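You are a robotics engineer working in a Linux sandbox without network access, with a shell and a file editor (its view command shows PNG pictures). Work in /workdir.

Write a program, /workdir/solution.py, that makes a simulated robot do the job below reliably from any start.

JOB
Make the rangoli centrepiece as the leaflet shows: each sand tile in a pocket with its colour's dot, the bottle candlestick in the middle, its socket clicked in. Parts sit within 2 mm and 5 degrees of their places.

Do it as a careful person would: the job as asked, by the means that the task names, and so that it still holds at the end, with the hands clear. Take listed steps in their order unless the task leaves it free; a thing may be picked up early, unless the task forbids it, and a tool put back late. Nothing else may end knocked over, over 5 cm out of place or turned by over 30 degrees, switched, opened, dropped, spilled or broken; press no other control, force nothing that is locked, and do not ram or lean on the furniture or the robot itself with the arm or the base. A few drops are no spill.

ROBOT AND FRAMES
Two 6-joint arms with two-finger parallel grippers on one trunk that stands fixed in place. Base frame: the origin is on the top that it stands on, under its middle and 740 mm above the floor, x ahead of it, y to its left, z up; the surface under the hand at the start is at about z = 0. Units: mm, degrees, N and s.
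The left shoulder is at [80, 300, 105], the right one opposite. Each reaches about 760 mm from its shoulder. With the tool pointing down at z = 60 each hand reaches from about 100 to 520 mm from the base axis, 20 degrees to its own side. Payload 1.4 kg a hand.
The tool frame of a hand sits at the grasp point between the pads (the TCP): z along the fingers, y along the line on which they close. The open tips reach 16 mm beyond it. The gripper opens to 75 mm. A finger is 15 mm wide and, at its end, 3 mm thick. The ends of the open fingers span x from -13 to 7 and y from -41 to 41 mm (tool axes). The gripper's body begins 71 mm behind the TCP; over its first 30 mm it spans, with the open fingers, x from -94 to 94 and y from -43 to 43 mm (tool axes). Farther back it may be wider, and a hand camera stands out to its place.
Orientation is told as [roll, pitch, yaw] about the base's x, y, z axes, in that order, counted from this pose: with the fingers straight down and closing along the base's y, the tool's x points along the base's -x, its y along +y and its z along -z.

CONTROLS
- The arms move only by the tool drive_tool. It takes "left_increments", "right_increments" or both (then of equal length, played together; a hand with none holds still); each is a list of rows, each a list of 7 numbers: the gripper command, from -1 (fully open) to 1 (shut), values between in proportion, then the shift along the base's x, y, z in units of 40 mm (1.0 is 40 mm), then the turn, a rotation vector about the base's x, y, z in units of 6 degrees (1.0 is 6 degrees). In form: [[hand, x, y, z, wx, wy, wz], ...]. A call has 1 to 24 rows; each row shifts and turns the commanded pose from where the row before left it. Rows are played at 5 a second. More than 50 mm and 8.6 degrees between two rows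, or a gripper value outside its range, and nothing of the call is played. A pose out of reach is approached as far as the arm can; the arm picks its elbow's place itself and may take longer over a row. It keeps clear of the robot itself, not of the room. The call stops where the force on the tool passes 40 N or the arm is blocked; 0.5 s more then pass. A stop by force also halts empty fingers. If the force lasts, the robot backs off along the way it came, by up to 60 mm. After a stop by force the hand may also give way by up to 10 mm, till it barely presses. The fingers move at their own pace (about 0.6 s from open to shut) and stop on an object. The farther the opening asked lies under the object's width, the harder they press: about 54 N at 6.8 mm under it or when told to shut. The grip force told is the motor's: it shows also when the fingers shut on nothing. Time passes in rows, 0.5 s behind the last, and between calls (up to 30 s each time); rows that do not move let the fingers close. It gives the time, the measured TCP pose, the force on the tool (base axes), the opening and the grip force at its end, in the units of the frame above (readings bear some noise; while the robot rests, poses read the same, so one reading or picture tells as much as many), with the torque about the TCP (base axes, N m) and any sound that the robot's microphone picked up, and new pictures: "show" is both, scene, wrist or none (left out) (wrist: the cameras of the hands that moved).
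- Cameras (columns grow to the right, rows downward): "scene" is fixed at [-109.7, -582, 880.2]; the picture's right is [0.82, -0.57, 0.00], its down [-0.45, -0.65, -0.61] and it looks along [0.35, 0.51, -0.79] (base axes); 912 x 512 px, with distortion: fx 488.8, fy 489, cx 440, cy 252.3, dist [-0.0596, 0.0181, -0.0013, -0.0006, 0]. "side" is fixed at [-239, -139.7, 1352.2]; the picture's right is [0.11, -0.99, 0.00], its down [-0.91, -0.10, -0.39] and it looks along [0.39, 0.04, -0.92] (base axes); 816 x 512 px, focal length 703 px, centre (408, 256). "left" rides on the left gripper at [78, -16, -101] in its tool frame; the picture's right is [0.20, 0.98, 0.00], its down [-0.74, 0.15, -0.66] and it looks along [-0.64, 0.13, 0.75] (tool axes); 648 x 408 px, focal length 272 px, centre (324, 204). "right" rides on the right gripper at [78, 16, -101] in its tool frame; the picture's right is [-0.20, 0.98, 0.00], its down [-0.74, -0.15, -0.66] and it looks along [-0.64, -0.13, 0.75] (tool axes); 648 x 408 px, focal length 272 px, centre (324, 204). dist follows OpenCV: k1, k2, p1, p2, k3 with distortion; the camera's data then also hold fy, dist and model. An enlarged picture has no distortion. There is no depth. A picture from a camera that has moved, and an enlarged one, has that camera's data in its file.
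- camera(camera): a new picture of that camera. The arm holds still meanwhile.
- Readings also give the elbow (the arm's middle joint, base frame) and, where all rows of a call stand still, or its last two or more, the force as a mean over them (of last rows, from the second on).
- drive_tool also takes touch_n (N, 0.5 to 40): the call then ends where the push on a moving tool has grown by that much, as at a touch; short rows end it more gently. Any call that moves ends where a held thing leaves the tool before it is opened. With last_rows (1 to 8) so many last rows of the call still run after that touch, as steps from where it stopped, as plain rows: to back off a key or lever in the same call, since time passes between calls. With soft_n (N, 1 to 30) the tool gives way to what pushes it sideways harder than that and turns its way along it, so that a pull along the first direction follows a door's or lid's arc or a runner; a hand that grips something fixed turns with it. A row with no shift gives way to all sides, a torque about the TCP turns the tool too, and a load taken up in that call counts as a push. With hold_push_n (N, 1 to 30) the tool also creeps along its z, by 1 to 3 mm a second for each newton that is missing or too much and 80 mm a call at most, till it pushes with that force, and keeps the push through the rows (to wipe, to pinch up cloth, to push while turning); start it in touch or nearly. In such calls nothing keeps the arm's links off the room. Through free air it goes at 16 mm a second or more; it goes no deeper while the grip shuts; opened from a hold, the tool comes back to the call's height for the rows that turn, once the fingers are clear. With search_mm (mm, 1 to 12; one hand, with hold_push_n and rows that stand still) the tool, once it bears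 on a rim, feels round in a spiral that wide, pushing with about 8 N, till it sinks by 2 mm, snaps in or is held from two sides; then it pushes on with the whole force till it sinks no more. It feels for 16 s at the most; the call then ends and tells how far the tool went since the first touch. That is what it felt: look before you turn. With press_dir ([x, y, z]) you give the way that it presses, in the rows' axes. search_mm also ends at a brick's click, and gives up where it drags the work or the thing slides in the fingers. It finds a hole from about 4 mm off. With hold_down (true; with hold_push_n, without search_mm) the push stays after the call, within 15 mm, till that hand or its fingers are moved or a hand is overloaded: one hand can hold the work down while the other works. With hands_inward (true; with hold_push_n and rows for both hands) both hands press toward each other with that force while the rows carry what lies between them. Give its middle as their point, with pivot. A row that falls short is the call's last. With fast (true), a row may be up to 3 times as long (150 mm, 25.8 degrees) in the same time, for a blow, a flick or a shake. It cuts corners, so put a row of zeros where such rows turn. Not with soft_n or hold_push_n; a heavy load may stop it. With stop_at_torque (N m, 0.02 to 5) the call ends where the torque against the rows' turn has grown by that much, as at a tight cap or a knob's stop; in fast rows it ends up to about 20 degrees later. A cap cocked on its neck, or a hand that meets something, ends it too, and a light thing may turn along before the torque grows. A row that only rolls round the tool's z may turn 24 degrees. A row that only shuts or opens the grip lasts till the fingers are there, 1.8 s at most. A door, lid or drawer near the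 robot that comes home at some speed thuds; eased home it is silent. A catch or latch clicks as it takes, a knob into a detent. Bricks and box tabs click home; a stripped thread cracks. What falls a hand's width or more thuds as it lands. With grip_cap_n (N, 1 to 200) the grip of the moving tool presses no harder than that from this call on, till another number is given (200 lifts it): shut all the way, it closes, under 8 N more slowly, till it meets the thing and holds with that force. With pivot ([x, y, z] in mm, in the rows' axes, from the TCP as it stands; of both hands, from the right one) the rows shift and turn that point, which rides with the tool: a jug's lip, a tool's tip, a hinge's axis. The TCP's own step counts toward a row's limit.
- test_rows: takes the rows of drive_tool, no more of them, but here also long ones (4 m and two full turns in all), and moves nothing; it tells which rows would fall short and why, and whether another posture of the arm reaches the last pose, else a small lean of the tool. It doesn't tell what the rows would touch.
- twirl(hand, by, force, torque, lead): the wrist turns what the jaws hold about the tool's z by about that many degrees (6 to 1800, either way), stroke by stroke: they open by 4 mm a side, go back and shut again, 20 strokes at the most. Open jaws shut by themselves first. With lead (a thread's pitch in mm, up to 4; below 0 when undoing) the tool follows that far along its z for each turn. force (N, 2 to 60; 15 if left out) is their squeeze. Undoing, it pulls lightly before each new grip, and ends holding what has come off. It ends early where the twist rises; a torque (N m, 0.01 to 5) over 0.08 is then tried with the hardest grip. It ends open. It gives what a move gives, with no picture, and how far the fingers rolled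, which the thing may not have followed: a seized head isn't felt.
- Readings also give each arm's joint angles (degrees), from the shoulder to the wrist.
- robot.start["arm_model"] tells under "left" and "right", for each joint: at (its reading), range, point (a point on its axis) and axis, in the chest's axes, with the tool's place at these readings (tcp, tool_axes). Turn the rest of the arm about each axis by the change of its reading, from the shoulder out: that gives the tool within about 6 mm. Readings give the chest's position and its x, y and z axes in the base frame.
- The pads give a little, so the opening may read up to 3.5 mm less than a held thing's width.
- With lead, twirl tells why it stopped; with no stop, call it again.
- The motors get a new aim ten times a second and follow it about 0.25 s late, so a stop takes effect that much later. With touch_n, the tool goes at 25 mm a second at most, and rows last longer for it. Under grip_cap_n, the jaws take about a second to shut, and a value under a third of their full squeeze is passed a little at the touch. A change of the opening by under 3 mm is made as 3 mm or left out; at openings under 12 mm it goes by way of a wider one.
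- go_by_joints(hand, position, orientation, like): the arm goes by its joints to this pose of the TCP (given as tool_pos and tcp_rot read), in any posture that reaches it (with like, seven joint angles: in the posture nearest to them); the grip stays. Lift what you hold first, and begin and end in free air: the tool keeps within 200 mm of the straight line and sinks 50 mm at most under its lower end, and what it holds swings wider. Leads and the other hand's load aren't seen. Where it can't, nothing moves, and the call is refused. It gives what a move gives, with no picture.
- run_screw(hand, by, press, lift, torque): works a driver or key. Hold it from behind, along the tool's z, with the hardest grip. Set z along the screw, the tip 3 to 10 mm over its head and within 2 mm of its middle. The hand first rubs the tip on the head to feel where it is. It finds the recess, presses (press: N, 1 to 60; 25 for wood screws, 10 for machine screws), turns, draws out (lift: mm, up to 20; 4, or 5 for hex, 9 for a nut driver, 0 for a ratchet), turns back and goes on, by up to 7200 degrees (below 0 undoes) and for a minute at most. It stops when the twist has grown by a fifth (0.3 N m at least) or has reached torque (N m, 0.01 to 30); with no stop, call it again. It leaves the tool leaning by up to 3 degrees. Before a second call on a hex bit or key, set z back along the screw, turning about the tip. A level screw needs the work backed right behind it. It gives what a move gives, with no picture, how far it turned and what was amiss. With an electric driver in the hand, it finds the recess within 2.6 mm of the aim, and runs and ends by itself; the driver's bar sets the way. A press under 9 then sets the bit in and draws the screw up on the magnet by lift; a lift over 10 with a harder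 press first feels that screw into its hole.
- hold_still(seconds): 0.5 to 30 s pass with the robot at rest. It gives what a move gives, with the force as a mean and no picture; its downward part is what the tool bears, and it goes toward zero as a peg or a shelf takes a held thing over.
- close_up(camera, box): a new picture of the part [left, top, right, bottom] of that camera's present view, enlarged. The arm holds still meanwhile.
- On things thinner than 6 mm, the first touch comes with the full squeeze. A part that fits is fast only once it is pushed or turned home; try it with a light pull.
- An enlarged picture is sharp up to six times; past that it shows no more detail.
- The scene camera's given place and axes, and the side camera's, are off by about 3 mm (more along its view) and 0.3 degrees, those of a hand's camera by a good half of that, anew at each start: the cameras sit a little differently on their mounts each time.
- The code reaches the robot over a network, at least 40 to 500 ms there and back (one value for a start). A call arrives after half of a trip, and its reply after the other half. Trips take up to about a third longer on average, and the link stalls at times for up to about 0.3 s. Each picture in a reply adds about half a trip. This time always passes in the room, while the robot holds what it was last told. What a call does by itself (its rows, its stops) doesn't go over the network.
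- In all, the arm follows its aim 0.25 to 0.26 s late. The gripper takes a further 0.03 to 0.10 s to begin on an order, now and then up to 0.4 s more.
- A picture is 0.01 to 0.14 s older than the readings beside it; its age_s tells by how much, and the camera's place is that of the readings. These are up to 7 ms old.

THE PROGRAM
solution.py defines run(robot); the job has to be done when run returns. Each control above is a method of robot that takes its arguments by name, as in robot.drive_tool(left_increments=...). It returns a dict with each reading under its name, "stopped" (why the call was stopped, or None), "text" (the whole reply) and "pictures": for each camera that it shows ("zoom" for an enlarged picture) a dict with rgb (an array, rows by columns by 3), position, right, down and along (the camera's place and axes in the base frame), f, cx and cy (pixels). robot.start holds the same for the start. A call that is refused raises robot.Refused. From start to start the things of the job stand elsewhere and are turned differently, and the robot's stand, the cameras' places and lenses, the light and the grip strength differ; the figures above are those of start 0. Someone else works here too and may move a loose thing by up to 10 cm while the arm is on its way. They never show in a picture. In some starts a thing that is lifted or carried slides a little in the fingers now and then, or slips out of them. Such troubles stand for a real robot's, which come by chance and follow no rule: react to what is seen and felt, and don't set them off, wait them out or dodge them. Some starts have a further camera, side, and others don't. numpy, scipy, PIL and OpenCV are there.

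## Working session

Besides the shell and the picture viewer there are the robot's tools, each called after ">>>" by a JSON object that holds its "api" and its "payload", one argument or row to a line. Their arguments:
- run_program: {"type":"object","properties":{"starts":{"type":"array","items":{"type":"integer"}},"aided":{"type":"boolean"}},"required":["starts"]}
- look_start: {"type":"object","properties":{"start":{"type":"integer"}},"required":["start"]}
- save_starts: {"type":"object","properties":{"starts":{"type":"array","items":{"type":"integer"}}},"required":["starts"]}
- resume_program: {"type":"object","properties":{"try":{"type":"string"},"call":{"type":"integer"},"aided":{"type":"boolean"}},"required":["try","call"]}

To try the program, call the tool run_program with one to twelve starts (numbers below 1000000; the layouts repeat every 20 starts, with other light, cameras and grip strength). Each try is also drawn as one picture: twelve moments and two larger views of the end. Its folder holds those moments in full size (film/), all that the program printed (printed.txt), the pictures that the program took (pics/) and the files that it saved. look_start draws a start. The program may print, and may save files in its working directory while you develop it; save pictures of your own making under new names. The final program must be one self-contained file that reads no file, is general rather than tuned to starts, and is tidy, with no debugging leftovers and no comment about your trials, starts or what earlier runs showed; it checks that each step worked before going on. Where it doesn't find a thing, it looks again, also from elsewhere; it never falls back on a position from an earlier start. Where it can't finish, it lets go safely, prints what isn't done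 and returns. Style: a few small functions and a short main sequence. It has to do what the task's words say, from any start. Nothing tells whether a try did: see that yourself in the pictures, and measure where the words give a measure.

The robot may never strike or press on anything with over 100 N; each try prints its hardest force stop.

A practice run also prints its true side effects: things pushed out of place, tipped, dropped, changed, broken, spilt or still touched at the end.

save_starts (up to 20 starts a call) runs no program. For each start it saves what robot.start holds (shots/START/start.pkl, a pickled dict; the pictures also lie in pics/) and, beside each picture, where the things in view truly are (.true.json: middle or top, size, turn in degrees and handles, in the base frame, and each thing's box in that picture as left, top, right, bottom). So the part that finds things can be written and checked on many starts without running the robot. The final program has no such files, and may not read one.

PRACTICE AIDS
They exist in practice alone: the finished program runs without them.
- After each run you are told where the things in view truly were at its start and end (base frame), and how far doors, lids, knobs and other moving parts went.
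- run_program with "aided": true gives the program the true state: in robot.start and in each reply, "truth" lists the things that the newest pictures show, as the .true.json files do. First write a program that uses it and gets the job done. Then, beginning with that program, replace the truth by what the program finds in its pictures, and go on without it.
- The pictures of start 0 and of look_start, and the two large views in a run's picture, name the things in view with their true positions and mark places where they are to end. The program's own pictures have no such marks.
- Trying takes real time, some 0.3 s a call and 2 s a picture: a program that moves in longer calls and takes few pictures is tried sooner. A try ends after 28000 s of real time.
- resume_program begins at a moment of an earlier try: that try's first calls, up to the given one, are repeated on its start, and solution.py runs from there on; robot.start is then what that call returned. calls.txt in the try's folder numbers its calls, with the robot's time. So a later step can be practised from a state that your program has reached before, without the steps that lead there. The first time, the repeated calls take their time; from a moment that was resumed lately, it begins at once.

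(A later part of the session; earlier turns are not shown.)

>>> {"api": "run_program", "payload": {
  "starts": [20,21,22,23,26,27,28,29,30,31,33,35]
}}

```text
start 20: the program ran to its end; ended at 952 s after 495 calls; force stops 0; side effects: none; picture: runs/019_start20/film.png
truly, at the start (base frame, mm): rangoli slate middle [241.0, -96.0, 10.0], turned 93.0 degrees; red petal tile middle [257.0, 219.0, 15.0], turned -8.0 degrees; yellow petal tile middle [336.0, 154.0, 15.0], turned 28.0 degrees; red petal tile middle [441.0, 219.0, 15.0], turned 9.0 degrees; yellow petal tile middle [288.0, 96.0, 15.0], turned -10.0 degrees; red petal tile middle [320.0, 281.0, 15.0], turned -29.0 degrees; yellow petal tile middle [441.0, 103.0, 15.0], turned -8.0 degrees; blue diamond tile middle [362.0, 92.0, 15.0], turned 179.0 degrees; white diamond tile middle [189.0, 199.0, 9.0], turned 113.0 degrees; blue diamond tile middle [441.0, 161.0, 15.0], turned 6.0 degrees; white diamond tile middle [257.0, 161.0, 15.0], turned 3.0 degrees; blue diamond tile middle [179.0, 269.0, 9.0], turned -105.0 degrees; white diamond tile middle [419.0, 271.0, 15.0], turned -8.0 degrees; striped stubby bottle middle [344.0, -362.0, 81.0], turned -106.0 degrees; orange neck ring middle [471.0, -424.0, 6.0], turned -1.0 degrees; drip dish middle [224.0, -480.0, 12.0], turned 138.0 degrees
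truly, at the end (base frame, mm): rangoli slate middle [241.0, -96.0, 10.0], turned 93.0 degrees; red petal tile middle [273.0, -34.0, 23.0], turned 63.0 degrees; yellow petal tile middle [311.0, -92.0, 23.0], turned 3.0 degrees; red petal tile middle [280.0, -155.0, 23.0], turned -57.0 degrees; yellow petal tile middle [209.0, -159.0, 23.0], turned -117.0 degrees; red petal tile middle [172.0, -100.0, 23.0], turned -177.0 degrees; yellow petal tile middle [203.0, -38.0, 23.0], turned 123.0 degrees; blue diamond tile middle [161.0, -148.0, 23.0], turned -147.0 degrees; white diamond tile middle [246.0, -191.0, 23.0], turned 93.0 degrees; blue diamond tile middle [236.0, -2.0, 23.0], turned -87.0 degrees; white diamond tile middle [320.0, -44.0, 23.0], turned 33.0 degrees; blue diamond tile middle [326.0, -139.0, 23.0], turned 153.0 degrees; white diamond tile middle [157.0, -54.0, 23.0], turned -27.0 degrees; striped stubby bottle middle [242.0, -96.0, 89.0], turned -43.0 degrees; orange neck ring middle [242.0, -96.0, 128.0], turned 48.0 degrees; drip dish middle [242.0, -96.0, 174.0], turned -159.0 degrees

start 21: the program ran to its end; ended at 1029 s after 583 calls; force stops 0; side effects: none; picture: runs/019_start21/film.png
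truly, at the start (base frame, mm): rangoli slate middle [244.0, -106.0, 10.0], turned 88.0 degrees; red petal tile middle [180.0, 122.0, 9.0], turned -98.0 degrees; yellow petal tile middle [349.0, 161.0, 15.0], turned 172.0 degrees; red petal tile middle [441.0, 219.0, 15.0], turned 9.0 degrees; yellow petal tile middle [266.0, 115.0, 15.0], turned 127.0 degrees; red petal tile middle [349.0, 277.0, 15.0], turned 9.0 degrees; yellow petal tile middle [412.0, 92.0, 15.0], turned -124.0 degrees; blue diamond tile middle [339.0, 78.0, 15.0], turned -173.0 degrees; white diamond tile middle [257.0, 277.0, 15.0], turned 6.0 degrees; blue diamond tile middle [470.0, 7.0, 9.0], turned 100.0 degrees; white diamond tile middle [194.0, 193.0, 9.0], turned 60.0 degrees; blue diamond tile middle [349.0, 219.0, 15.0], turned 6.0 degrees; white diamond tile middle [441.0, 277.0, 15.0], turned -4.0 degrees; striped stubby bottle middle [497.0, -390.0, 75.0], turned -123.0 degrees; orange neck ring middle [266.0, -357.0, 12.0], turned 23.0 degrees; drip dish middle [230.0, -464.0, 12.0], turned -165.0 degrees
truly, at the end (base frame, mm): rangoli slate middle [244.0, -106.0, 10.0], turned 88.0 degrees; red petal tile middle [276.0, -168.0, 23.0], turned -62.0 degrees; yellow petal tile middle [211.0, -44.0, 23.0], turned 118.0 degrees; red petal tile middle [281.0, -46.0, 23.0], turned 58.0 degrees; yellow petal tile middle [313.0, -109.0, 23.0], turned -2.0 degrees; red petal tile middle [174.0, -103.0, 23.0], turned 178.0 degrees; yellow petal tile middle [206.0, -166.0, 23.0], turned -122.0 degrees; blue diamond tile middle [324.0, -157.0, 23.0], turned 148.0 degrees; white diamond tile middle [164.0, -56.0, 23.0], turned -32.0 degrees; blue diamond tile middle [160.0, -150.0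, 23.0], turned 28.0 degrees; white diamond tile middle [240.0, -202.0, 23.0], turned -92.0 degrees; blue diamond tile middle [247.0, -11.0, 23.0], turned -92.0 degrees; white diamond tile middle [328.0, -61.0, 23.0], turned 28.0 degrees; striped stubby bottle middle [244.0, -105.0, 89.0], turned -52.0 degrees; orange neck ring middle [244.0, -106.0, 128.0], turned 110.0 degrees; drip dish middle [244.0, -105.0, 174.0], turned -122.0 degrees

start 22: the program ran to its end; ended at 1475 s after 781 calls; force stops 3, the hardest at 54 N; side effects: none; picture: runs/019_start22/film.png
truly, at the start (base frame, mm): rangoli slate middle [369.0, -57.0, 10.0], turned 85.0 degrees; red petal tile middle [264.0, 263.0, 15.0], turned -8.0 degrees; yellow petal tile middle [356.0, 204.0, 15.0], turned 172.0 degrees; red petal tile middle [448.0, 261.0, 15.0], turned 9.0 degrees; yellow petal tile middle [264.0, 147.0, 15.0], turned 176.0 degrees; red petal tile middle [357.0, 320.0, 15.0], turned 9.0 degrees; yellow petal tile middle [448.0, 145.0, 15.0], turned -8.0 degrees; blue diamond tile middle [194.0, 65.0, 9.0], turned 86.0 degrees; white diamond tile middle [265.0, 321.0, 15.0], turned 6.0 degrees; blue diamond tile middle [448.0, 203.0, 15.0], turned 6.0 degrees; white diamond tile middle [201.0, 177.0, 9.0], turned 119.0 degrees; blue diamond tile middle [356.0, 262.0, 15.0], turned 6.0 degrees; white diamond tile middle [449.0, 319.0, 15.0], turned -4.0 degrees; striped stubby bottle middle [425.0, -287.0, 81.0], turned -90.0 degrees; orange neck ring middle [324.0, -277.0, 12.0], turned -21.0 degrees; drip dish middle [304.0, -401.0, 12.0], turned -90.0 degrees
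truly, at the end (base frame, mm): rangoli slate middle [369.0, -57.0, 10.0], turned 85.0 degrees; red petal tile middle [300.0, -51.0, 23.0], turned 175.0 degrees; yellow petal tile middle [329.0, -114.0, 23.0], turned -125.0 degrees; red petal tile middle [399.0, -121.0, 23.0], turned -65.0 degrees; yellow petal tile middle [339.0, 7.0, 23.0], turned 115.0 degrees; red petal tile middle [409.0, 1.0, 23.0], turned 55.0 degrees; yellow petal tile middle [439.0, -63.0, 23.0], turned -5.0 degrees; blue diamond tile middle [283.0, -97.0, 23.0], turned 26.0 degrees; white diamond tile middle [291.0, -3.0, 23.0], turned -35.0 degrees; blue diamond tile middle [447.0, -111.0, 23.0], turned -35.0 degrees; white diamond tile middle [360.0, -151.0, 23.0], turned 85.0 degrees; blue diamond tile middle [377.0, 38.0, 23.0], turned -95.0 degrees; white diamond tile middle [456.0, -17.0, 23.0], turned 25.0 degrees; striped stubby bottle middle [370.0, -57.0, 89.0], turned -52.0 degrees; orange neck ring middle [370.0, -57.0, 128.0], turned -26.0 degrees; drip dish middle [370.0, -57.0, 174.0], turned 10.0 degrees

start 23: the simulator could not run this start; take another

start 26: the program ran to its end; ended at 1000 s after 557 calls; force stops 0; side effects: none; picture: runs/019_start26/film.png
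truly, at the start (base frame, mm): rangoli slate middle [288.0, -57.0, 10.0], turned -96.0 degrees; red petal tile middle [259.0, 264.0, 15.0], turned -10.0 degrees; yellow petal tile middle [338.0, 190.0, 15.0], turned 6.0 degrees; red petal tile middle [443.0, 258.0, 15.0], turned 7.0 degrees; yellow petal tile middle [255.0, 148.0, 15.0], turned 174.0 degrees; red petal tile middle [353.0, 319.0, 15.0], turned 7.0 degrees; yellow petal tile middle [457.0, 124.0, 15.0], turned 6.0 degrees; blue diamond tile middle [332.0, 128.0, 15.0], turned 148.0 degrees; white diamond tile middle [261.0, 322.0, 15.0], turned 4.0 degrees; blue diamond tile middle [441.0, 200.0, 15.0], turned 4.0 degrees; white diamond tile middle [257.0, 206.0, 15.0], turned 1.0 degrees; blue diamond tile middle [351.0, 261.0, 15.0], turned 4.0 degrees; white diamond tile middle [445.0, 316.0, 15.0], turned -6.0 degrees; striped stubby bottle middle [341.0, -342.0, 81.0], turned 90.0 degrees; orange neck ring middle [245.0, -301.0, 12.0], turned -33.0 degrees; drip dish middle [473.0, -371.0, 6.0], turned 128.0 degrees
truly, at the end (base frame, mm): rangoli slate middle [288.0, -57.0, 10.0], turned -96.0 degrees; red petal tile middle [358.0, -64.0, 23.0], turned -5.0 degrees; yellow petal tile middle [329.0, 0.0, 23.0], turned 54.0 degrees; red petal tile middle [259.0, 6.0, 23.0], turned 114.0 degrees; yellow petal tile middle [218.0, -50.0, 23.0], turned 175.0 degrees; red petal tile middle [247.0, -115.0, 23.0], turned -125.0 degrees; yellow petal tile middle [317.0, -121.0, 23.0], turned -66.0 degrees; blue diamond tile middle [279.0, -152.0, 23.0], turned 84.0 degrees; white diamond tile middle [202.0, -96.0, 23.0], turned 25.0 degrees; blue diamond tile middle [211.0, -2.0, 23.0], turned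 -36.0 degrees; white diamond tile middle [297.0, 37.0, 23.0], turned -96.0 degrees; blue diamond tile middle [375.0, -18.0, 23.0], turned 24.0 degrees; white diamond tile middle [366.0, -113.0, 23.0], turned -36.0 degrees; striped stubby bottle middle [289.0, -57.0, 89.0], turned 156.0 degrees; orange neck ring middle [289.0, -57.0, 128.0], turned 48.0 degrees; drip dish middle [290.0, -57.0, 174.0], turned -165.0 degrees

start 27: the program ran to its end; ended at 969 s after 576 calls; force stops 0; side effects: none; picture: runs/019_start27/film.png
truly, at the start (base frame, mm): rangoli slate middle [322.0, -228.0, 10.0], turned -89.0 degrees; red petal tile middle [257.0, 119.0, 15.0], turned -8.0 degrees; yellow petal tile middle [349.0, 61.0, 15.0], turned 172.0 degrees; red petal tile middle [441.0, 119.0, 15.0], turned 9.0 degrees; yellow petal tile middle [238.0, -19.0, 15.0], turned 174.0 degrees; red petal tile middle [349.0, 177.0, 15.0], turned 9.0 degrees; yellow petal tile middle [441.0, 3.0, 15.0], turned -8.0 degrees; blue diamond tile middle [349.0, 3.0, 15.0], turned 3.0 degrees; white diamond tile middle [257.0, 177.0, 15.0], turned 6.0 degrees; blue diamond tile middle [486.0, -75.0, 9.0], turned 133.0 degrees; white diamond tile middle [264.0, 36.0, 15.0], turned 120.0 degrees; blue diamond tile middle [349.0, 119.0, 15.0], turned 6.0 degrees; white diamond tile middle [441.0, 177.0, 15.0], turned -4.0 degrees; striped stubby bottle middle [516.0, -509.0, 75.0], turned -118.0 degrees; orange neck ring middle [233.0, -486.0, 12.0], turned 133.0 degrees; drip dish middle [250.0, -586.0, 12.0], turned -92.0 degrees
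truly, at the end (base frame, mm): rangoli slate middle [322.0, -228.0, 10.0], turned -89.0 degrees; red petal tile middle [288.0, -290.0, 23.0], turned -119.0 degrees; yellow petal tile middle [358.0, -288.0, 23.0], turned -60.0 degrees; red petal tile middle [392.0, -227.0, 23.0], turned 1.0 degrees; yellow petal tile middle [252.0, -229.0, 23.0], turned -180.0 degrees; red petal tile middle [286.0, -168.0, 23.0], turned 121.0 degrees; yellow petal tile middle [356.0, -168.0, 23.0], turned 61.0 degrees; blue diamond tile middle [403.0, -180.0, 23.0], turned -149.0 degrees; white diamond tile middle [405.0, -274.0, 23.0], turned -29.0 degrees; blue diamond tile middle [323.0, -324.0, 23.0], turned -89.0 degrees; white diamond tile middle [321.0, -133.0, 23.0], turned 90.0 degrees; blue diamond tile middle [240.0, -182.0, 23.0], turned -29.0 degrees; white diamond tile middle [240.0, -276.0, 23.0], turned 30.0 degrees; striped stubby bottle middle [322.0, -228.0, 89.0], turned -71.0 degrees; orange neck ring middle [322.0, -229.0, 128.0], turned 164.0 degrees; drip dish middle [322.0, -229.0, 174.0], turned -91.0 degrees

start 28: the program ran to its end; ended at 1035 s after 552 calls; force stops 0; side effects: none; picture: runs/019_start28/film.png
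truly, at the start (base frame, mm): rangoli slate middle [275.0, -218.0, 10.0], turned 87.0 degrees; red petal tile middle [257.0, 119.0, 15.0], turned -8.0 degrees; yellow petal tile middle [349.0, 61.0, 15.0], turned 172.0 degrees; red petal tile middle [447.0, 140.0, 15.0], turned 89.0 degrees; yellow petal tile middle [265.0, 10.0, 15.0], turned 22.0 degrees; red petal tile middle [337.0, 134.0, 15.0], turned -83.0 degrees; yellow petal tile middle [427.0, -2.0, 15.0], turned 75.0 degrees; blue diamond tile middle [473.0, -100.0, 9.0], turned -174.0 degrees; white diamond tile middle [235.0, 181.0, 15.0], turned 94.0 degrees; blue diamond tile middle [441.0, 61.0, 15.0], turned 6.0 degrees; white diamond tile middle [257.0, 61.0, 15.0], turned 3.0 degrees; blue diamond tile middle [347.0, 9.0, 15.0], turned 29.0 degrees; white diamond tile middle [144.0, 84.0, 9.0], turned -103.0 degrees; striped stubby bottle middle [379.0, -501.0, 81.0], turned -24.0 degrees; orange neck ring middle [262.0, -458.0, 12.0], turned -92.0 degrees; drip dish middle [303.0, -587.0, 12.0], turned -75.0 degrees
truly, at the end (base frame, mm): rangoli slate middle [275.0, -218.0, 10.0], turned 87.0 degrees; red petal tile middle [314.0, -160.0, 23.0], turned 57.0 degrees; yellow petal tile middle [236.0, -277.0, 23.0], turned -123.0 degrees; red petal tile middle [206.0, -214.0, 23.0], turned 176.0 degrees; yellow petal tile middle [346.0, -223.0, 23.0], turned -3.0 degrees; red petal tile middle [306.0, -279.0, 27.0], turned -64.0 degrees; yellow petal tile middle [244.0, -156.0, 23.0], turned 116.0 degrees; blue diamond tile middle [190.0, -261.0, 23.0], turned 27.0 degrees; white diamond tile middle [197.0, -166.0, 23.0], turned 147.0 degrees; blue diamond tile middle [281.0, -123.0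, 23.0], turned -93.0 degrees; white diamond tile middle [360.0, -176.0, 23.0], turned 26.0 degrees; blue diamond tile middle [355.0, -271.0, 23.0], turned -33.0 degrees; white diamond tile middle [270.0, -313.0, 23.0], turned 86.0 degrees; striped stubby bottle middle [276.0, -218.0, 89.0], turned 31.0 degrees; orange neck ring middle [276.0, -218.0, 128.0], turned -7.0 degrees; drip dish middle [275.0, -218.0, 174.0], turned 10.0 degrees

start 29: the program ran to its end; ended at 1119 s after 590 calls; force stops 0; side effects: none; picture: runs/019_start29/film.png
truly, at the start (base frame, mm): rangoli slate middle [290.0, -115.0, 10.0], turned -87.0 degrees; red petal tile middle [238.0, 224.0, 15.0], turned -22.0 degrees; yellow petal tile middle [349.0, 161.0, 15.0], turned 172.0 degrees; red petal tile middle [467.0, 212.0, 15.0], turned 136.0 degrees; yellow petal tile middle [257.0, 103.0, 15.0], turned 176.0 degrees; red petal tile middle [349.0, 277.0, 15.0], turned 9.0 degrees; yellow petal tile middle [430.0, 96.0, 15.0], turned 35.0 degrees; blue diamond tile middle [349.0, 103.0, 15.0], turned 3.0 degrees; white diamond tile middle [257.0, 277.0, 15.0], turned 6.0 degrees; blue diamond tile middle [471.0, -2.0, 9.0], turned 147.0 degrees; white diamond tile middle [257.0, 161.0, 15.0], turned 3.0 degrees; blue diamond tile middle [321.0, 216.0, 15.0], turned 54.0 degrees; white diamond tile middle [441.0, 277.0, 15.0], turned -4.0 degrees; striped stubby bottle middle [387.0, -409.0, 81.0], turned -28.0 degrees; orange neck ring middle [223.0, -379.0, 12.0], turned -26.0 degrees; drip dish middle [294.0, -480.0, 12.0], turned -179.0 degrees
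truly, at the end (base frame, mm): rangoli slate middle [290.0, -115.0, 10.0], turned -87.0 degrees; red petal tile middle [258.0, -177.0, 23.0], turned -117.0 degrees; yellow petal tile middle [322.0, -52.0, 23.0], turned 63.0 degrees; red petal tile middle [252.0, -57.0, 23.0], turned 123.0 degrees; yellow petal tile middle [221.0, -118.0, 23.0], turned -177.0 degrees; red petal tile middle [360.0, -111.0, 23.0], turned 3.0 degrees; yellow petal tile middle [328.0, -174.0, 23.0], turned -57.0 degrees; blue diamond tile middle [206.0, -71.0, 23.0], turned -27.0 degrees; white diamond tile middle [285.0, -19.0, 23.0], turned -87.0 degrees; blue diamond tile middle [295.0, -209.0, 23.0], turned 93.0 degrees; white diamond tile middle [210.0, -167.0, 23.0], turned -147.0 degrees; blue diamond tile middle [369.0, -63.0, 23.0], turned -147.0 degrees; white diamond tile middle [375.0, -158.0, 23.0], turned -27.0 degrees; striped stubby bottle middle [291.0, -114.0, 89.0], turned 23.0 degrees; orange neck ring middle [291.0, -114.0, 128.0], turned -7.0 degrees; drip dish middle [291.0, -115.0, 174.0], turned -100.0 degrees

start 30: the program ran to its end; ended at 897 s after 500 calls; force stops 0; side effects: none; picture: runs/019_start30/film.png
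truly, at the start (base frame, mm): rangoli slate middle [266.0, -120.0, 10.0], turned 4.0 degrees; red petal tile middle [263.0, 264.0, 15.0], turned -45.0 degrees; yellow petal tile middle [321.0, 169.0, 15.0], turned 19.0 degrees; red petal tile middle [454.0, -6.0, 9.0], turned 34.0 degrees; yellow petal tile middle [257.0, 103.0, 15.0], turned 176.0 degrees; red petal tile middle [349.0, 277.0, 15.0], turned 9.0 degrees; yellow petal tile middle [418.0, 97.0, 15.0], turned 135.0 degrees; blue diamond tile middle [317.0, 93.0, 15.0], turned 102.0 degrees; white diamond tile middle [478.0, 212.0, 15.0], turned 132.0 degrees; blue diamond tile middle [441.0, 161.0, 15.0], turned 6.0 degrees; white diamond tile middle [190.0, 248.0, 9.0], turned 93.0 degrees; blue diamond tile middle [349.0, 219.0, 15.0], turned 6.0 degrees; white diamond tile middle [441.0, 277.0, 15.0], turned -4.0 degrees; striped stubby bottle middle [369.0, -364.0, 81.0], turned -99.0 degrees; orange neck ring middle [222.0, -322.0, 12.0], turned -93.0 degrees; drip dish middle [306.0, -472.0, 12.0], turned 90.0 degrees
truly, at the end (base frame, mm): rangoli slate middle [266.0, -120.0, 10.0], turned 4.0 degrees; red petal tile middle [330.0, -151.0, 23.0], turned -26.0 degrees; yellow petal tile middle [272.0, -190.0, 23.0], turned -86.0 degrees; red petal tile middle [262.0, -49.0, 23.0], turned 94.0 degrees; yellow petal tile middle [204.0, -89.0, 23.0], turned 154.0 degrees; red petal tile middle [208.0, -158.0, 23.0], turned -146.0 degrees; yellow petal tile middle [325.0, -80.0, 23.0], turned 34.0 degrees; blue diamond tile middle [213.0, -41.0, 23.0], turned 124.0 degrees; white diamond tile middle [172.0, -126.0, 23.0], turned 5.0 degrees; blue diamond tile middle [225.0, -205.0, 23.0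], turned -116.0 degrees; white diamond tile middle [320.0, -199.0, 23.0], turned -56.0 degrees; blue diamond tile middle [362.0, -113.0, 23.0], turned 4.0 degrees; white diamond tile middle [308.0, -34.0, 23.0], turned 64.0 degrees; striped stubby bottle middle [267.0, -120.0, 89.0], turned -49.0 degrees; orange neck ring middle [267.0, -120.0, 128.0], turned -69.0 degrees; drip dish middle [298.0, -487.0, 12.0], turned 86.0 degrees
Not finished: no arm can bring the red petal to its place ['red petal', 'socket', 'dish', 'candle']

start 31: the program ran to its end; ended at 976 s after 584 calls; force stops 0; side effects: none; picture: runs/019_start31/film.png
truly, at the start (base frame, mm): rangoli slate middle [227.0, -99.0, 10.0], turned -91.0 degrees; red petal tile middle [215.0, 222.0, 15.0], turned -10.0 degrees; yellow petal tile middle [305.0, 161.0, 15.0], turned 170.0 degrees; red petal tile middle [399.0, 215.0, 15.0], turned 7.0 degrees; yellow petal tile middle [217.0, 128.0, 15.0], turned 47.0 degrees; red petal tile middle [309.0, 277.0, 15.0], turned 7.0 degrees; yellow petal tile middle [422.0, 81.0, 15.0], turned 11.0 degrees; blue diamond tile middle [332.0, 108.0, 15.0], turned 33.0 degrees; white diamond tile middle [217.0, 280.0, 15.0], turned 4.0 degrees; blue diamond tile middle [371.0, 167.0, 15.0], turned -163.0 degrees; white diamond tile middle [141.0, 170.0, 9.0], turned -96.0 degrees; blue diamond tile middle [307.0, 219.0, 15.0], turned 4.0 degrees; white diamond tile middle [401.0, 273.0, 15.0], turned -6.0 degrees; striped stubby bottle middle [309.0, -346.0, 81.0], turned -91.0 degrees; orange neck ring middle [157.0, -345.0, 12.0], turned 165.0 degrees; drip dish middle [232.0, -476.0, 12.0], turned 52.0 degrees
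truly, at the end (base frame, mm): rangoli slate middle [227.0, -99.0, 10.0], turned -91.0 degrees; red petal tile middle [194.0, -38.0, 23.0], turned 119.0 degrees; yellow petal tile middle [263.0, -40.0, 23.0], turned 59.0 degrees; red petal tile middle [191.0, -159.0, 23.0], turned -121.0 degrees; yellow petal tile middle [157.0, -98.0, 23.0], turned 178.0 degrees; red petal tile middle [297.0, -101.0, 23.0], turned -1.0 degrees; yellow petal tile middle [260.0, -160.0, 23.0], turned -61.0 degrees; blue diamond tile middle [225.0, -195.0, 23.0], turned 89.0 degrees; white diamond tile middle [143.0, -145.0, 23.0], turned -151.0 degrees; blue diamond tile middle [310.0, -54.0, 23.0], turned -152.0 degrees; white diamond tile middle [308.0, -149.0, 23.0], turned -32.0 degrees; blue diamond tile middle [146.0, -50.0, 23.0], turned -32.0 degrees; white diamond tile middle [230.0, -4.0, 23.0], turned -92.0 degrees; striped stubby bottle middle [227.0, -99.0, 89.0], turned -26.0 degrees; orange neck ring middle [227.0, -99.0, 128.0], turned 121.0 degrees; drip dish middle [228.0, -100.0, 174.0], turned 172.0 degrees

start 33: the program ran to its end; ended at 1277 s after 618 calls; force stops 0; side effects: none; picture: runs/019_start33/film.png
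truly, at the start (base frame, mm): rangoli slate middle [300.0, -73.0, 10.0], turned -87.0 degrees; red petal tile middle [257.0, 269.0, 15.0], turned -8.0 degrees; yellow petal tile middle [349.0, 211.0, 15.0], turned 172.0 degrees; red petal tile middle [441.0, 269.0, 15.0], turned 9.0 degrees; yellow petal tile middle [257.0, 153.0, 15.0], turned 176.0 degrees; red petal tile middle [349.0, 327.0, 15.0], turned 9.0 degrees; yellow petal tile middle [441.0, 153.0, 15.0], turned -8.0 degrees; blue diamond tile middle [326.0, 127.0, 15.0], turned 154.0 degrees; white diamond tile middle [257.0, 327.0, 15.0], turned 6.0 degrees; blue diamond tile middle [441.0, 211.0, 15.0], turned 6.0 degrees; white diamond tile middle [190.0, 247.0, 9.0], turned 45.0 degrees; blue diamond tile middle [349.0, 269.0, 15.0], turned 6.0 degrees; white diamond tile middle [441.0, 327.0, 15.0], turned -4.0 degrees; striped stubby bottle middle [385.0, -275.0, 81.0], turned -90.0 degrees; orange neck ring middle [319.0, -254.0, 12.0], turned 174.0 degrees; drip dish middle [241.0, -305.0, 12.0], turned -150.0 degrees
truly, at the end (base frame, mm): rangoli slate middle [300.0, -73.0, 10.0], turned -87.0 degrees; red petal tile middle [262.0, -14.0, 23.0], turned 123.0 degrees; yellow petal tile middle [231.0, -76.0, 23.0], turned -177.0 degrees; red petal tile middle [268.0, -136.0, 23.0], turned -117.0 degrees; yellow petal tile middle [332.0, -11.0, 23.0], turned 63.0 degrees; red petal tile middle [370.0, -69.0, 23.0], turned 3.0 degrees; yellow petal tile middle [339.0, -132.0, 23.0], turned -57.0 degrees; blue diamond tile middle [305.0, -168.0, 23.0], turned 93.0 degrees; white diamond tile middle [295.0, 22.0, 23.0], turned -87.0 degrees; blue diamond tile middle [380.0, -21.0, 23.0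], turned 34.0 degrees; white diamond tile middle [385.0, -116.0, 23.0], turned -28.0 degrees; blue diamond tile middle [216.0, -30.0, 23.0], turned -27.0 degrees; white diamond tile middle [220.0, -125.0, 23.0], turned -147.0 degrees; striped stubby bottle middle [301.0, -73.0, 89.0], turned -41.0 degrees; orange neck ring middle [301.0, -74.0, 128.0], turned 150.0 degrees; drip dish middle [301.0, -73.0, 174.0], turned -71.0 degrees

start 35: the program ran to its end; ended at 1720 s after 825 calls; force stops 0; side effects: none; picture: runs/019_start35/film.png
truly, at the start (base frame, mm): rangoli slate middle [290.0, -108.0, 10.0], turned 7.0 degrees; red petal tile middle [257.0, 219.0, 15.0], turned -8.0 degrees; yellow petal tile middle [349.0, 161.0, 15.0], turned 172.0 degrees; red petal tile middle [441.0, 219.0, 15.0], turned 9.0 degrees; yellow petal tile middle [257.0, 103.0, 15.0], turned 176.0 degrees; red petal tile middle [349.0, 277.0, 15.0], turned 9.0 degrees; yellow petal tile middle [472.0, 156.0, 15.0], turned -76.0 degrees; blue diamond tile middle [360.0, 78.0, 15.0], turned 41.0 degrees; white diamond tile middle [257.0, 277.0, 15.0], turned 6.0 degrees; blue diamond tile middle [492.0, 18.0, 9.0], turned 48.0 degrees; white diamond tile middle [193.0, 79.0, 9.0], turned -124.0 degrees; blue diamond tile middle [349.0, 219.0, 15.0], turned 6.0 degrees; white diamond tile middle [441.0, 277.0, 15.0], turned -4.0 degrees; striped stubby bottle middle [352.0, -360.0, 81.0], turned -104.0 degrees; orange neck ring middle [262.0, -361.0, 12.0], turned -127.0 degrees; drip dish middle [251.0, -461.0, 12.0], turned -40.0 degrees
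truly, at the end (base frame, mm): rangoli slate middle [290.0, -108.0, 10.0], turned 7.0 degrees; red petal tile middle [282.0, -39.0, 23.0], turned 96.0 degrees; yellow petal tile middle [226.0, -80.0, 23.0], turned 157.0 degrees; red petal tile middle [355.0, -137.0, 23.0], turned -23.0 degrees; yellow petal tile middle [346.0, -67.0, 23.0], turned 37.0 degrees; red petal tile middle [233.0, -150.0, 23.0], turned -143.0 degrees; yellow petal tile middle [298.0, -178.0, 23.0], turned -84.0 degrees; blue diamond tile middle [384.0, -98.0, 23.0], turned 7.0 degrees; white diamond tile middle [328.0, -21.0, 23.0], turned -114.0 degrees; blue diamond tile middle [252.0, -195.0, 23.0], turned 66.0 degrees; white diamond tile middle [346.0, -185.0, 23.0], turned -54.0 degrees; blue diamond tile middle [234.0, -32.0, 23.0], turned -53.0 degrees; white diamond tile middle [196.0, -119.0, 23.0], turned 7.0 degrees; striped stubby bottle middle [291.0, -109.0, 89.0], turned -51.0 degrees; orange neck ring middle [291.0, -109.0, 128.0], turned -44.0 degrees; drip dish middle [291.0, -109.0, 174.0], turned 73.0 degrees
```

```bash
cd /workdir/dev; wc -l p*.py; cd /workdir; grep -E "TROUBLE|SLIPPED|gone|rough|search" runs/019_*/notes.txt | cut -c1-220 | head -80
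```

```text
  138 p1_geom.py
  164 p2_vis.py
  169 p3_parts.py
  215 p4_find.py
  155 p5_arm.py
   64 p6_plan.py
  492 p7_job.py
   29 p9_dev.py
   14 press.py
 1440 total
runs/019_start21/notes.txt:[429] TROUBLE the bottle cannot be made out in the fingers
runs/019_start21/notes.txt:[434] TROUBLE the right arm does not get to its place
runs/019_start21/notes.txt:[439] TROUBLE the right arm does not get to its place
runs/019_start21/notes.txt:[444] TROUBLE the right arm does not get to its place
runs/019_start22/notes.txt:[93] search ['candle'] [76, -700, 0]
runs/019_start22/notes.txt:[95] search ['candle'] [268, -306, 0]
runs/019_start22/notes.txt:[266] MOVE yellow petal left [450, 151, 6] -> rough [162, 110, 0] 33.9 597 [-26, 33, 83, 64, 1, 98] [-57, 0, 128, 52, 2, -28]
runs/019_start22/notes.txt:[288] TROUBLE the yellow petal is not as it was put
runs/019_start22/notes.txt:[288] search ['yellow petal'] [162, 110, 0]
runs/019_start22/notes.txt:[410] TROUBLE the right arm was stopped: stopped in row 8 (right hand): the force on the tool passed its limit at 54 N (the readings are from after the stop); the commanded pose is now the meas
runs/019_start22/notes.txt:[422] TROUBLE the fingers missed the white diamond
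runs/019_start22/notes.txt:[422] search ['white diamond'] [203, 181, 0]
runs/019_start22/notes.txt:[427] TROUBLE the white diamond is not where it was
runs/019_start22/notes.txt:[427] search ['white diamond'] [295, -405, 0]
runs/019_start22/notes.txt:[429] search ['white diamond'] [345, -393, 0]
runs/019_start22/notes.txt:[431] search ['white diamond'] [249, -442, 0]
runs/019_start22/notes.txt:[433] search ['white diamond'] [76, -700, 0]
runs/019_start22/notes.txt:[436] TROUBLE the right arm was stopped: stopped in row 9 (right hand): the arm was blocked (forearm on something outside); the commanded pose is now the measured one
runs/019_start22/notes.txt:[437] TROUBLE the right arm was stopped: stopped in row 3 (right hand): the arm was blocked; the commanded pose is now the measured one
runs/019_start22/notes.txt:[438] TROUBLE the right arm was stopped: stopped in row 6 (right hand): the arm was blocked; the commanded pose is now the measured one
runs/019_start22/notes.txt:[441] gone white diamond [630, -131, 0]
runs/019_start22/notes.txt:[441] TROUBLE something has been moved
runs/019_start22/notes.txt:[441] search ['white diamond'] [630, -131, 0]
runs/019_start22/notes.txt:[443] gone dish [643, -245, 0]
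runs/019_start22/notes.txt:[443] gone white diamond [591, -210, 0]
runs/019_start22/notes.txt:[443] search ['white diamond', 'dish'] [591, -210, 0]
runs/019_start22/notes.txt:[446] gone bottle [440, -282, 0]
runs/019_start22/notes.txt:[446] search ['white diamond', 'dish'] [643, -245, 0]
runs/019_start22/notes.txt:[449] search ['white diamond', 'dish'] [585, -151, 0]
runs/019_start22/notes.txt:[450] search ['white diamond', 'dish'] [621, -205, 0]
runs/019_start22/notes.txt:[452] search ['white diamond', 'dish'] [605, -95, 0]
runs/019_start22/notes.txt:[454] search ['white diamond', 'dish'] [624, -119, 0]
runs/019_start22/notes.txt:[457] search ['white diamond', 'dish'] [694, -218, 0]
runs/019_start22/notes.txt:[460] search ['white diamond', 'dish'] [635, -100, 0]
runs/019_start22/notes.txt:[463] search ['white diamond'] [76, -700, 0]
runs/019_start22/notes.txt:[465] search ['white diamond'] [268, -306, 0]
runs/019_start22/notes.txt:[468] search ['white diamond'] [270, -402, 0]
runs/019_start22/notes.txt:[546] TROUBLE the white diamond is not where it was
runs/019_start22/notes.txt:[546] search ['white diamond'] [201, 180, 0]
runs/019_start22/notes.txt:[570] TROUBLE the white diamond is not as it was put
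runs/019_start22/notes.txt:[570] search ['white diamond'] [170, 138, 0]
runs/019_start22/notes.txt:[712] TROUBLE the dish is not where it was
runs/019_start22/notes.txt:[712] search ['dish'] [589, -36, 0]
runs/019_start22/notes.txt:[714] search ['dish'] [591, -86, 0]
runs/019_start22/notes.txt:[716] search ['dish'] [646, 59, 0]
runs/019_start22/notes.txt:[721] search ['dish'] [76, -700, 0]
runs/019_start22/notes.txt:[724] search ['dish'] [268, -306, 0]
runs/019_start28/notes.txt:[195] gone red petal [338, 128, 6]
runs/019_start28/notes.txt:[195] TROUBLE something has been moved
runs/019_start28/notes.txt:[384] TROUBLE the blue diamond needs another grasp
runs/019_start30/notes.txt:[447] TROUBLE the ring cannot be made out in the fingers
runs/019_start30/notes.txt:[448] SLIPPED ring [273, -114, 183] 
runs/019_start30/notes.txt:[448] search ['ring'] [273, -114, 183]
runs/019_start30/notes.txt:[450] search ['ring'] [275, -81, 183]
runs/019_start30/notes.txt:[452] search ['ring'] [341, -204, 183]
runs/019_start30/notes.txt:[481] gone socket [214, -405, 6]
runs/019_start30/notes.txt:[481] TROUBLE something has been moved
runs/019_start30/notes.txt:[481] search ['socket'] [214, -405, 6]
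runs/019_start30/notes.txt:[485] TROUBLE the socket is not where it was
runs/019_start30/notes.txt:[485] search ['socket'] [179, -409, 0]
runs/019_start30/notes.txt:[490] TROUBLE the socket is not where it was
runs/019_start30/notes.txt:[490] search ['socket'] [183, -406, 0]
runs/019_start30/notes.txt:[495] gone red petal [217, -153, 14]
runs/019_start30/notes.txt:[495] TROUBLE something has been moved
runs/019_start30/notes.txt:[495] search ['red petal'] [217, -153, 14]
runs/019_start30/notes.txt:[497] TROUBLE no arm can bring the red petal to its place
runs/019_start30/notes.txt:[497] TROUBLE no arm can bring the red petal to its place
runs/019_start30/notes.txt:[497] TROUBLE no arm can bring the red petal to its place
runs/019_start30/notes.txt:[497] TROUBLE no arm can bring the red petal to its place
runs/019_start30/notes.txt:[497] TROUBLE no arm can bring the red petal to its place
runs/019_start30/notes.txt:[497] TROUBLE no arm can bring the red petal to its place
runs/019_start30/notes.txt:[497] TROUBLE no arm can bring the red petal to its place
runs/019_start30/notes.txt:[497] TROUBLE no arm can bring the red petal to its place
runs/019_start30/notes.txt:[497] TROUBLE no arm can bring the red petal to its place
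runs/019_start30/notes.txt:[497] TROUBLE no arm can bring the red petal to its place
runs/019_start30/notes.txt:[497] TROUBLE no arm can bring the red petal to its place
runs/019_start30/notes.txt:[497] TROUBLE no arm can bring the red petal to its place
runs/019_start30/notes.txt:[497] TROUBLE no arm can bring the red petal to its place
runs/019_start30/notes.txt:[497] TROUBLE no arm can bring the red petal to its place
runs/019_start30/notes.txt:[497] TROUBLE no arm can bring the red petal to its place
```

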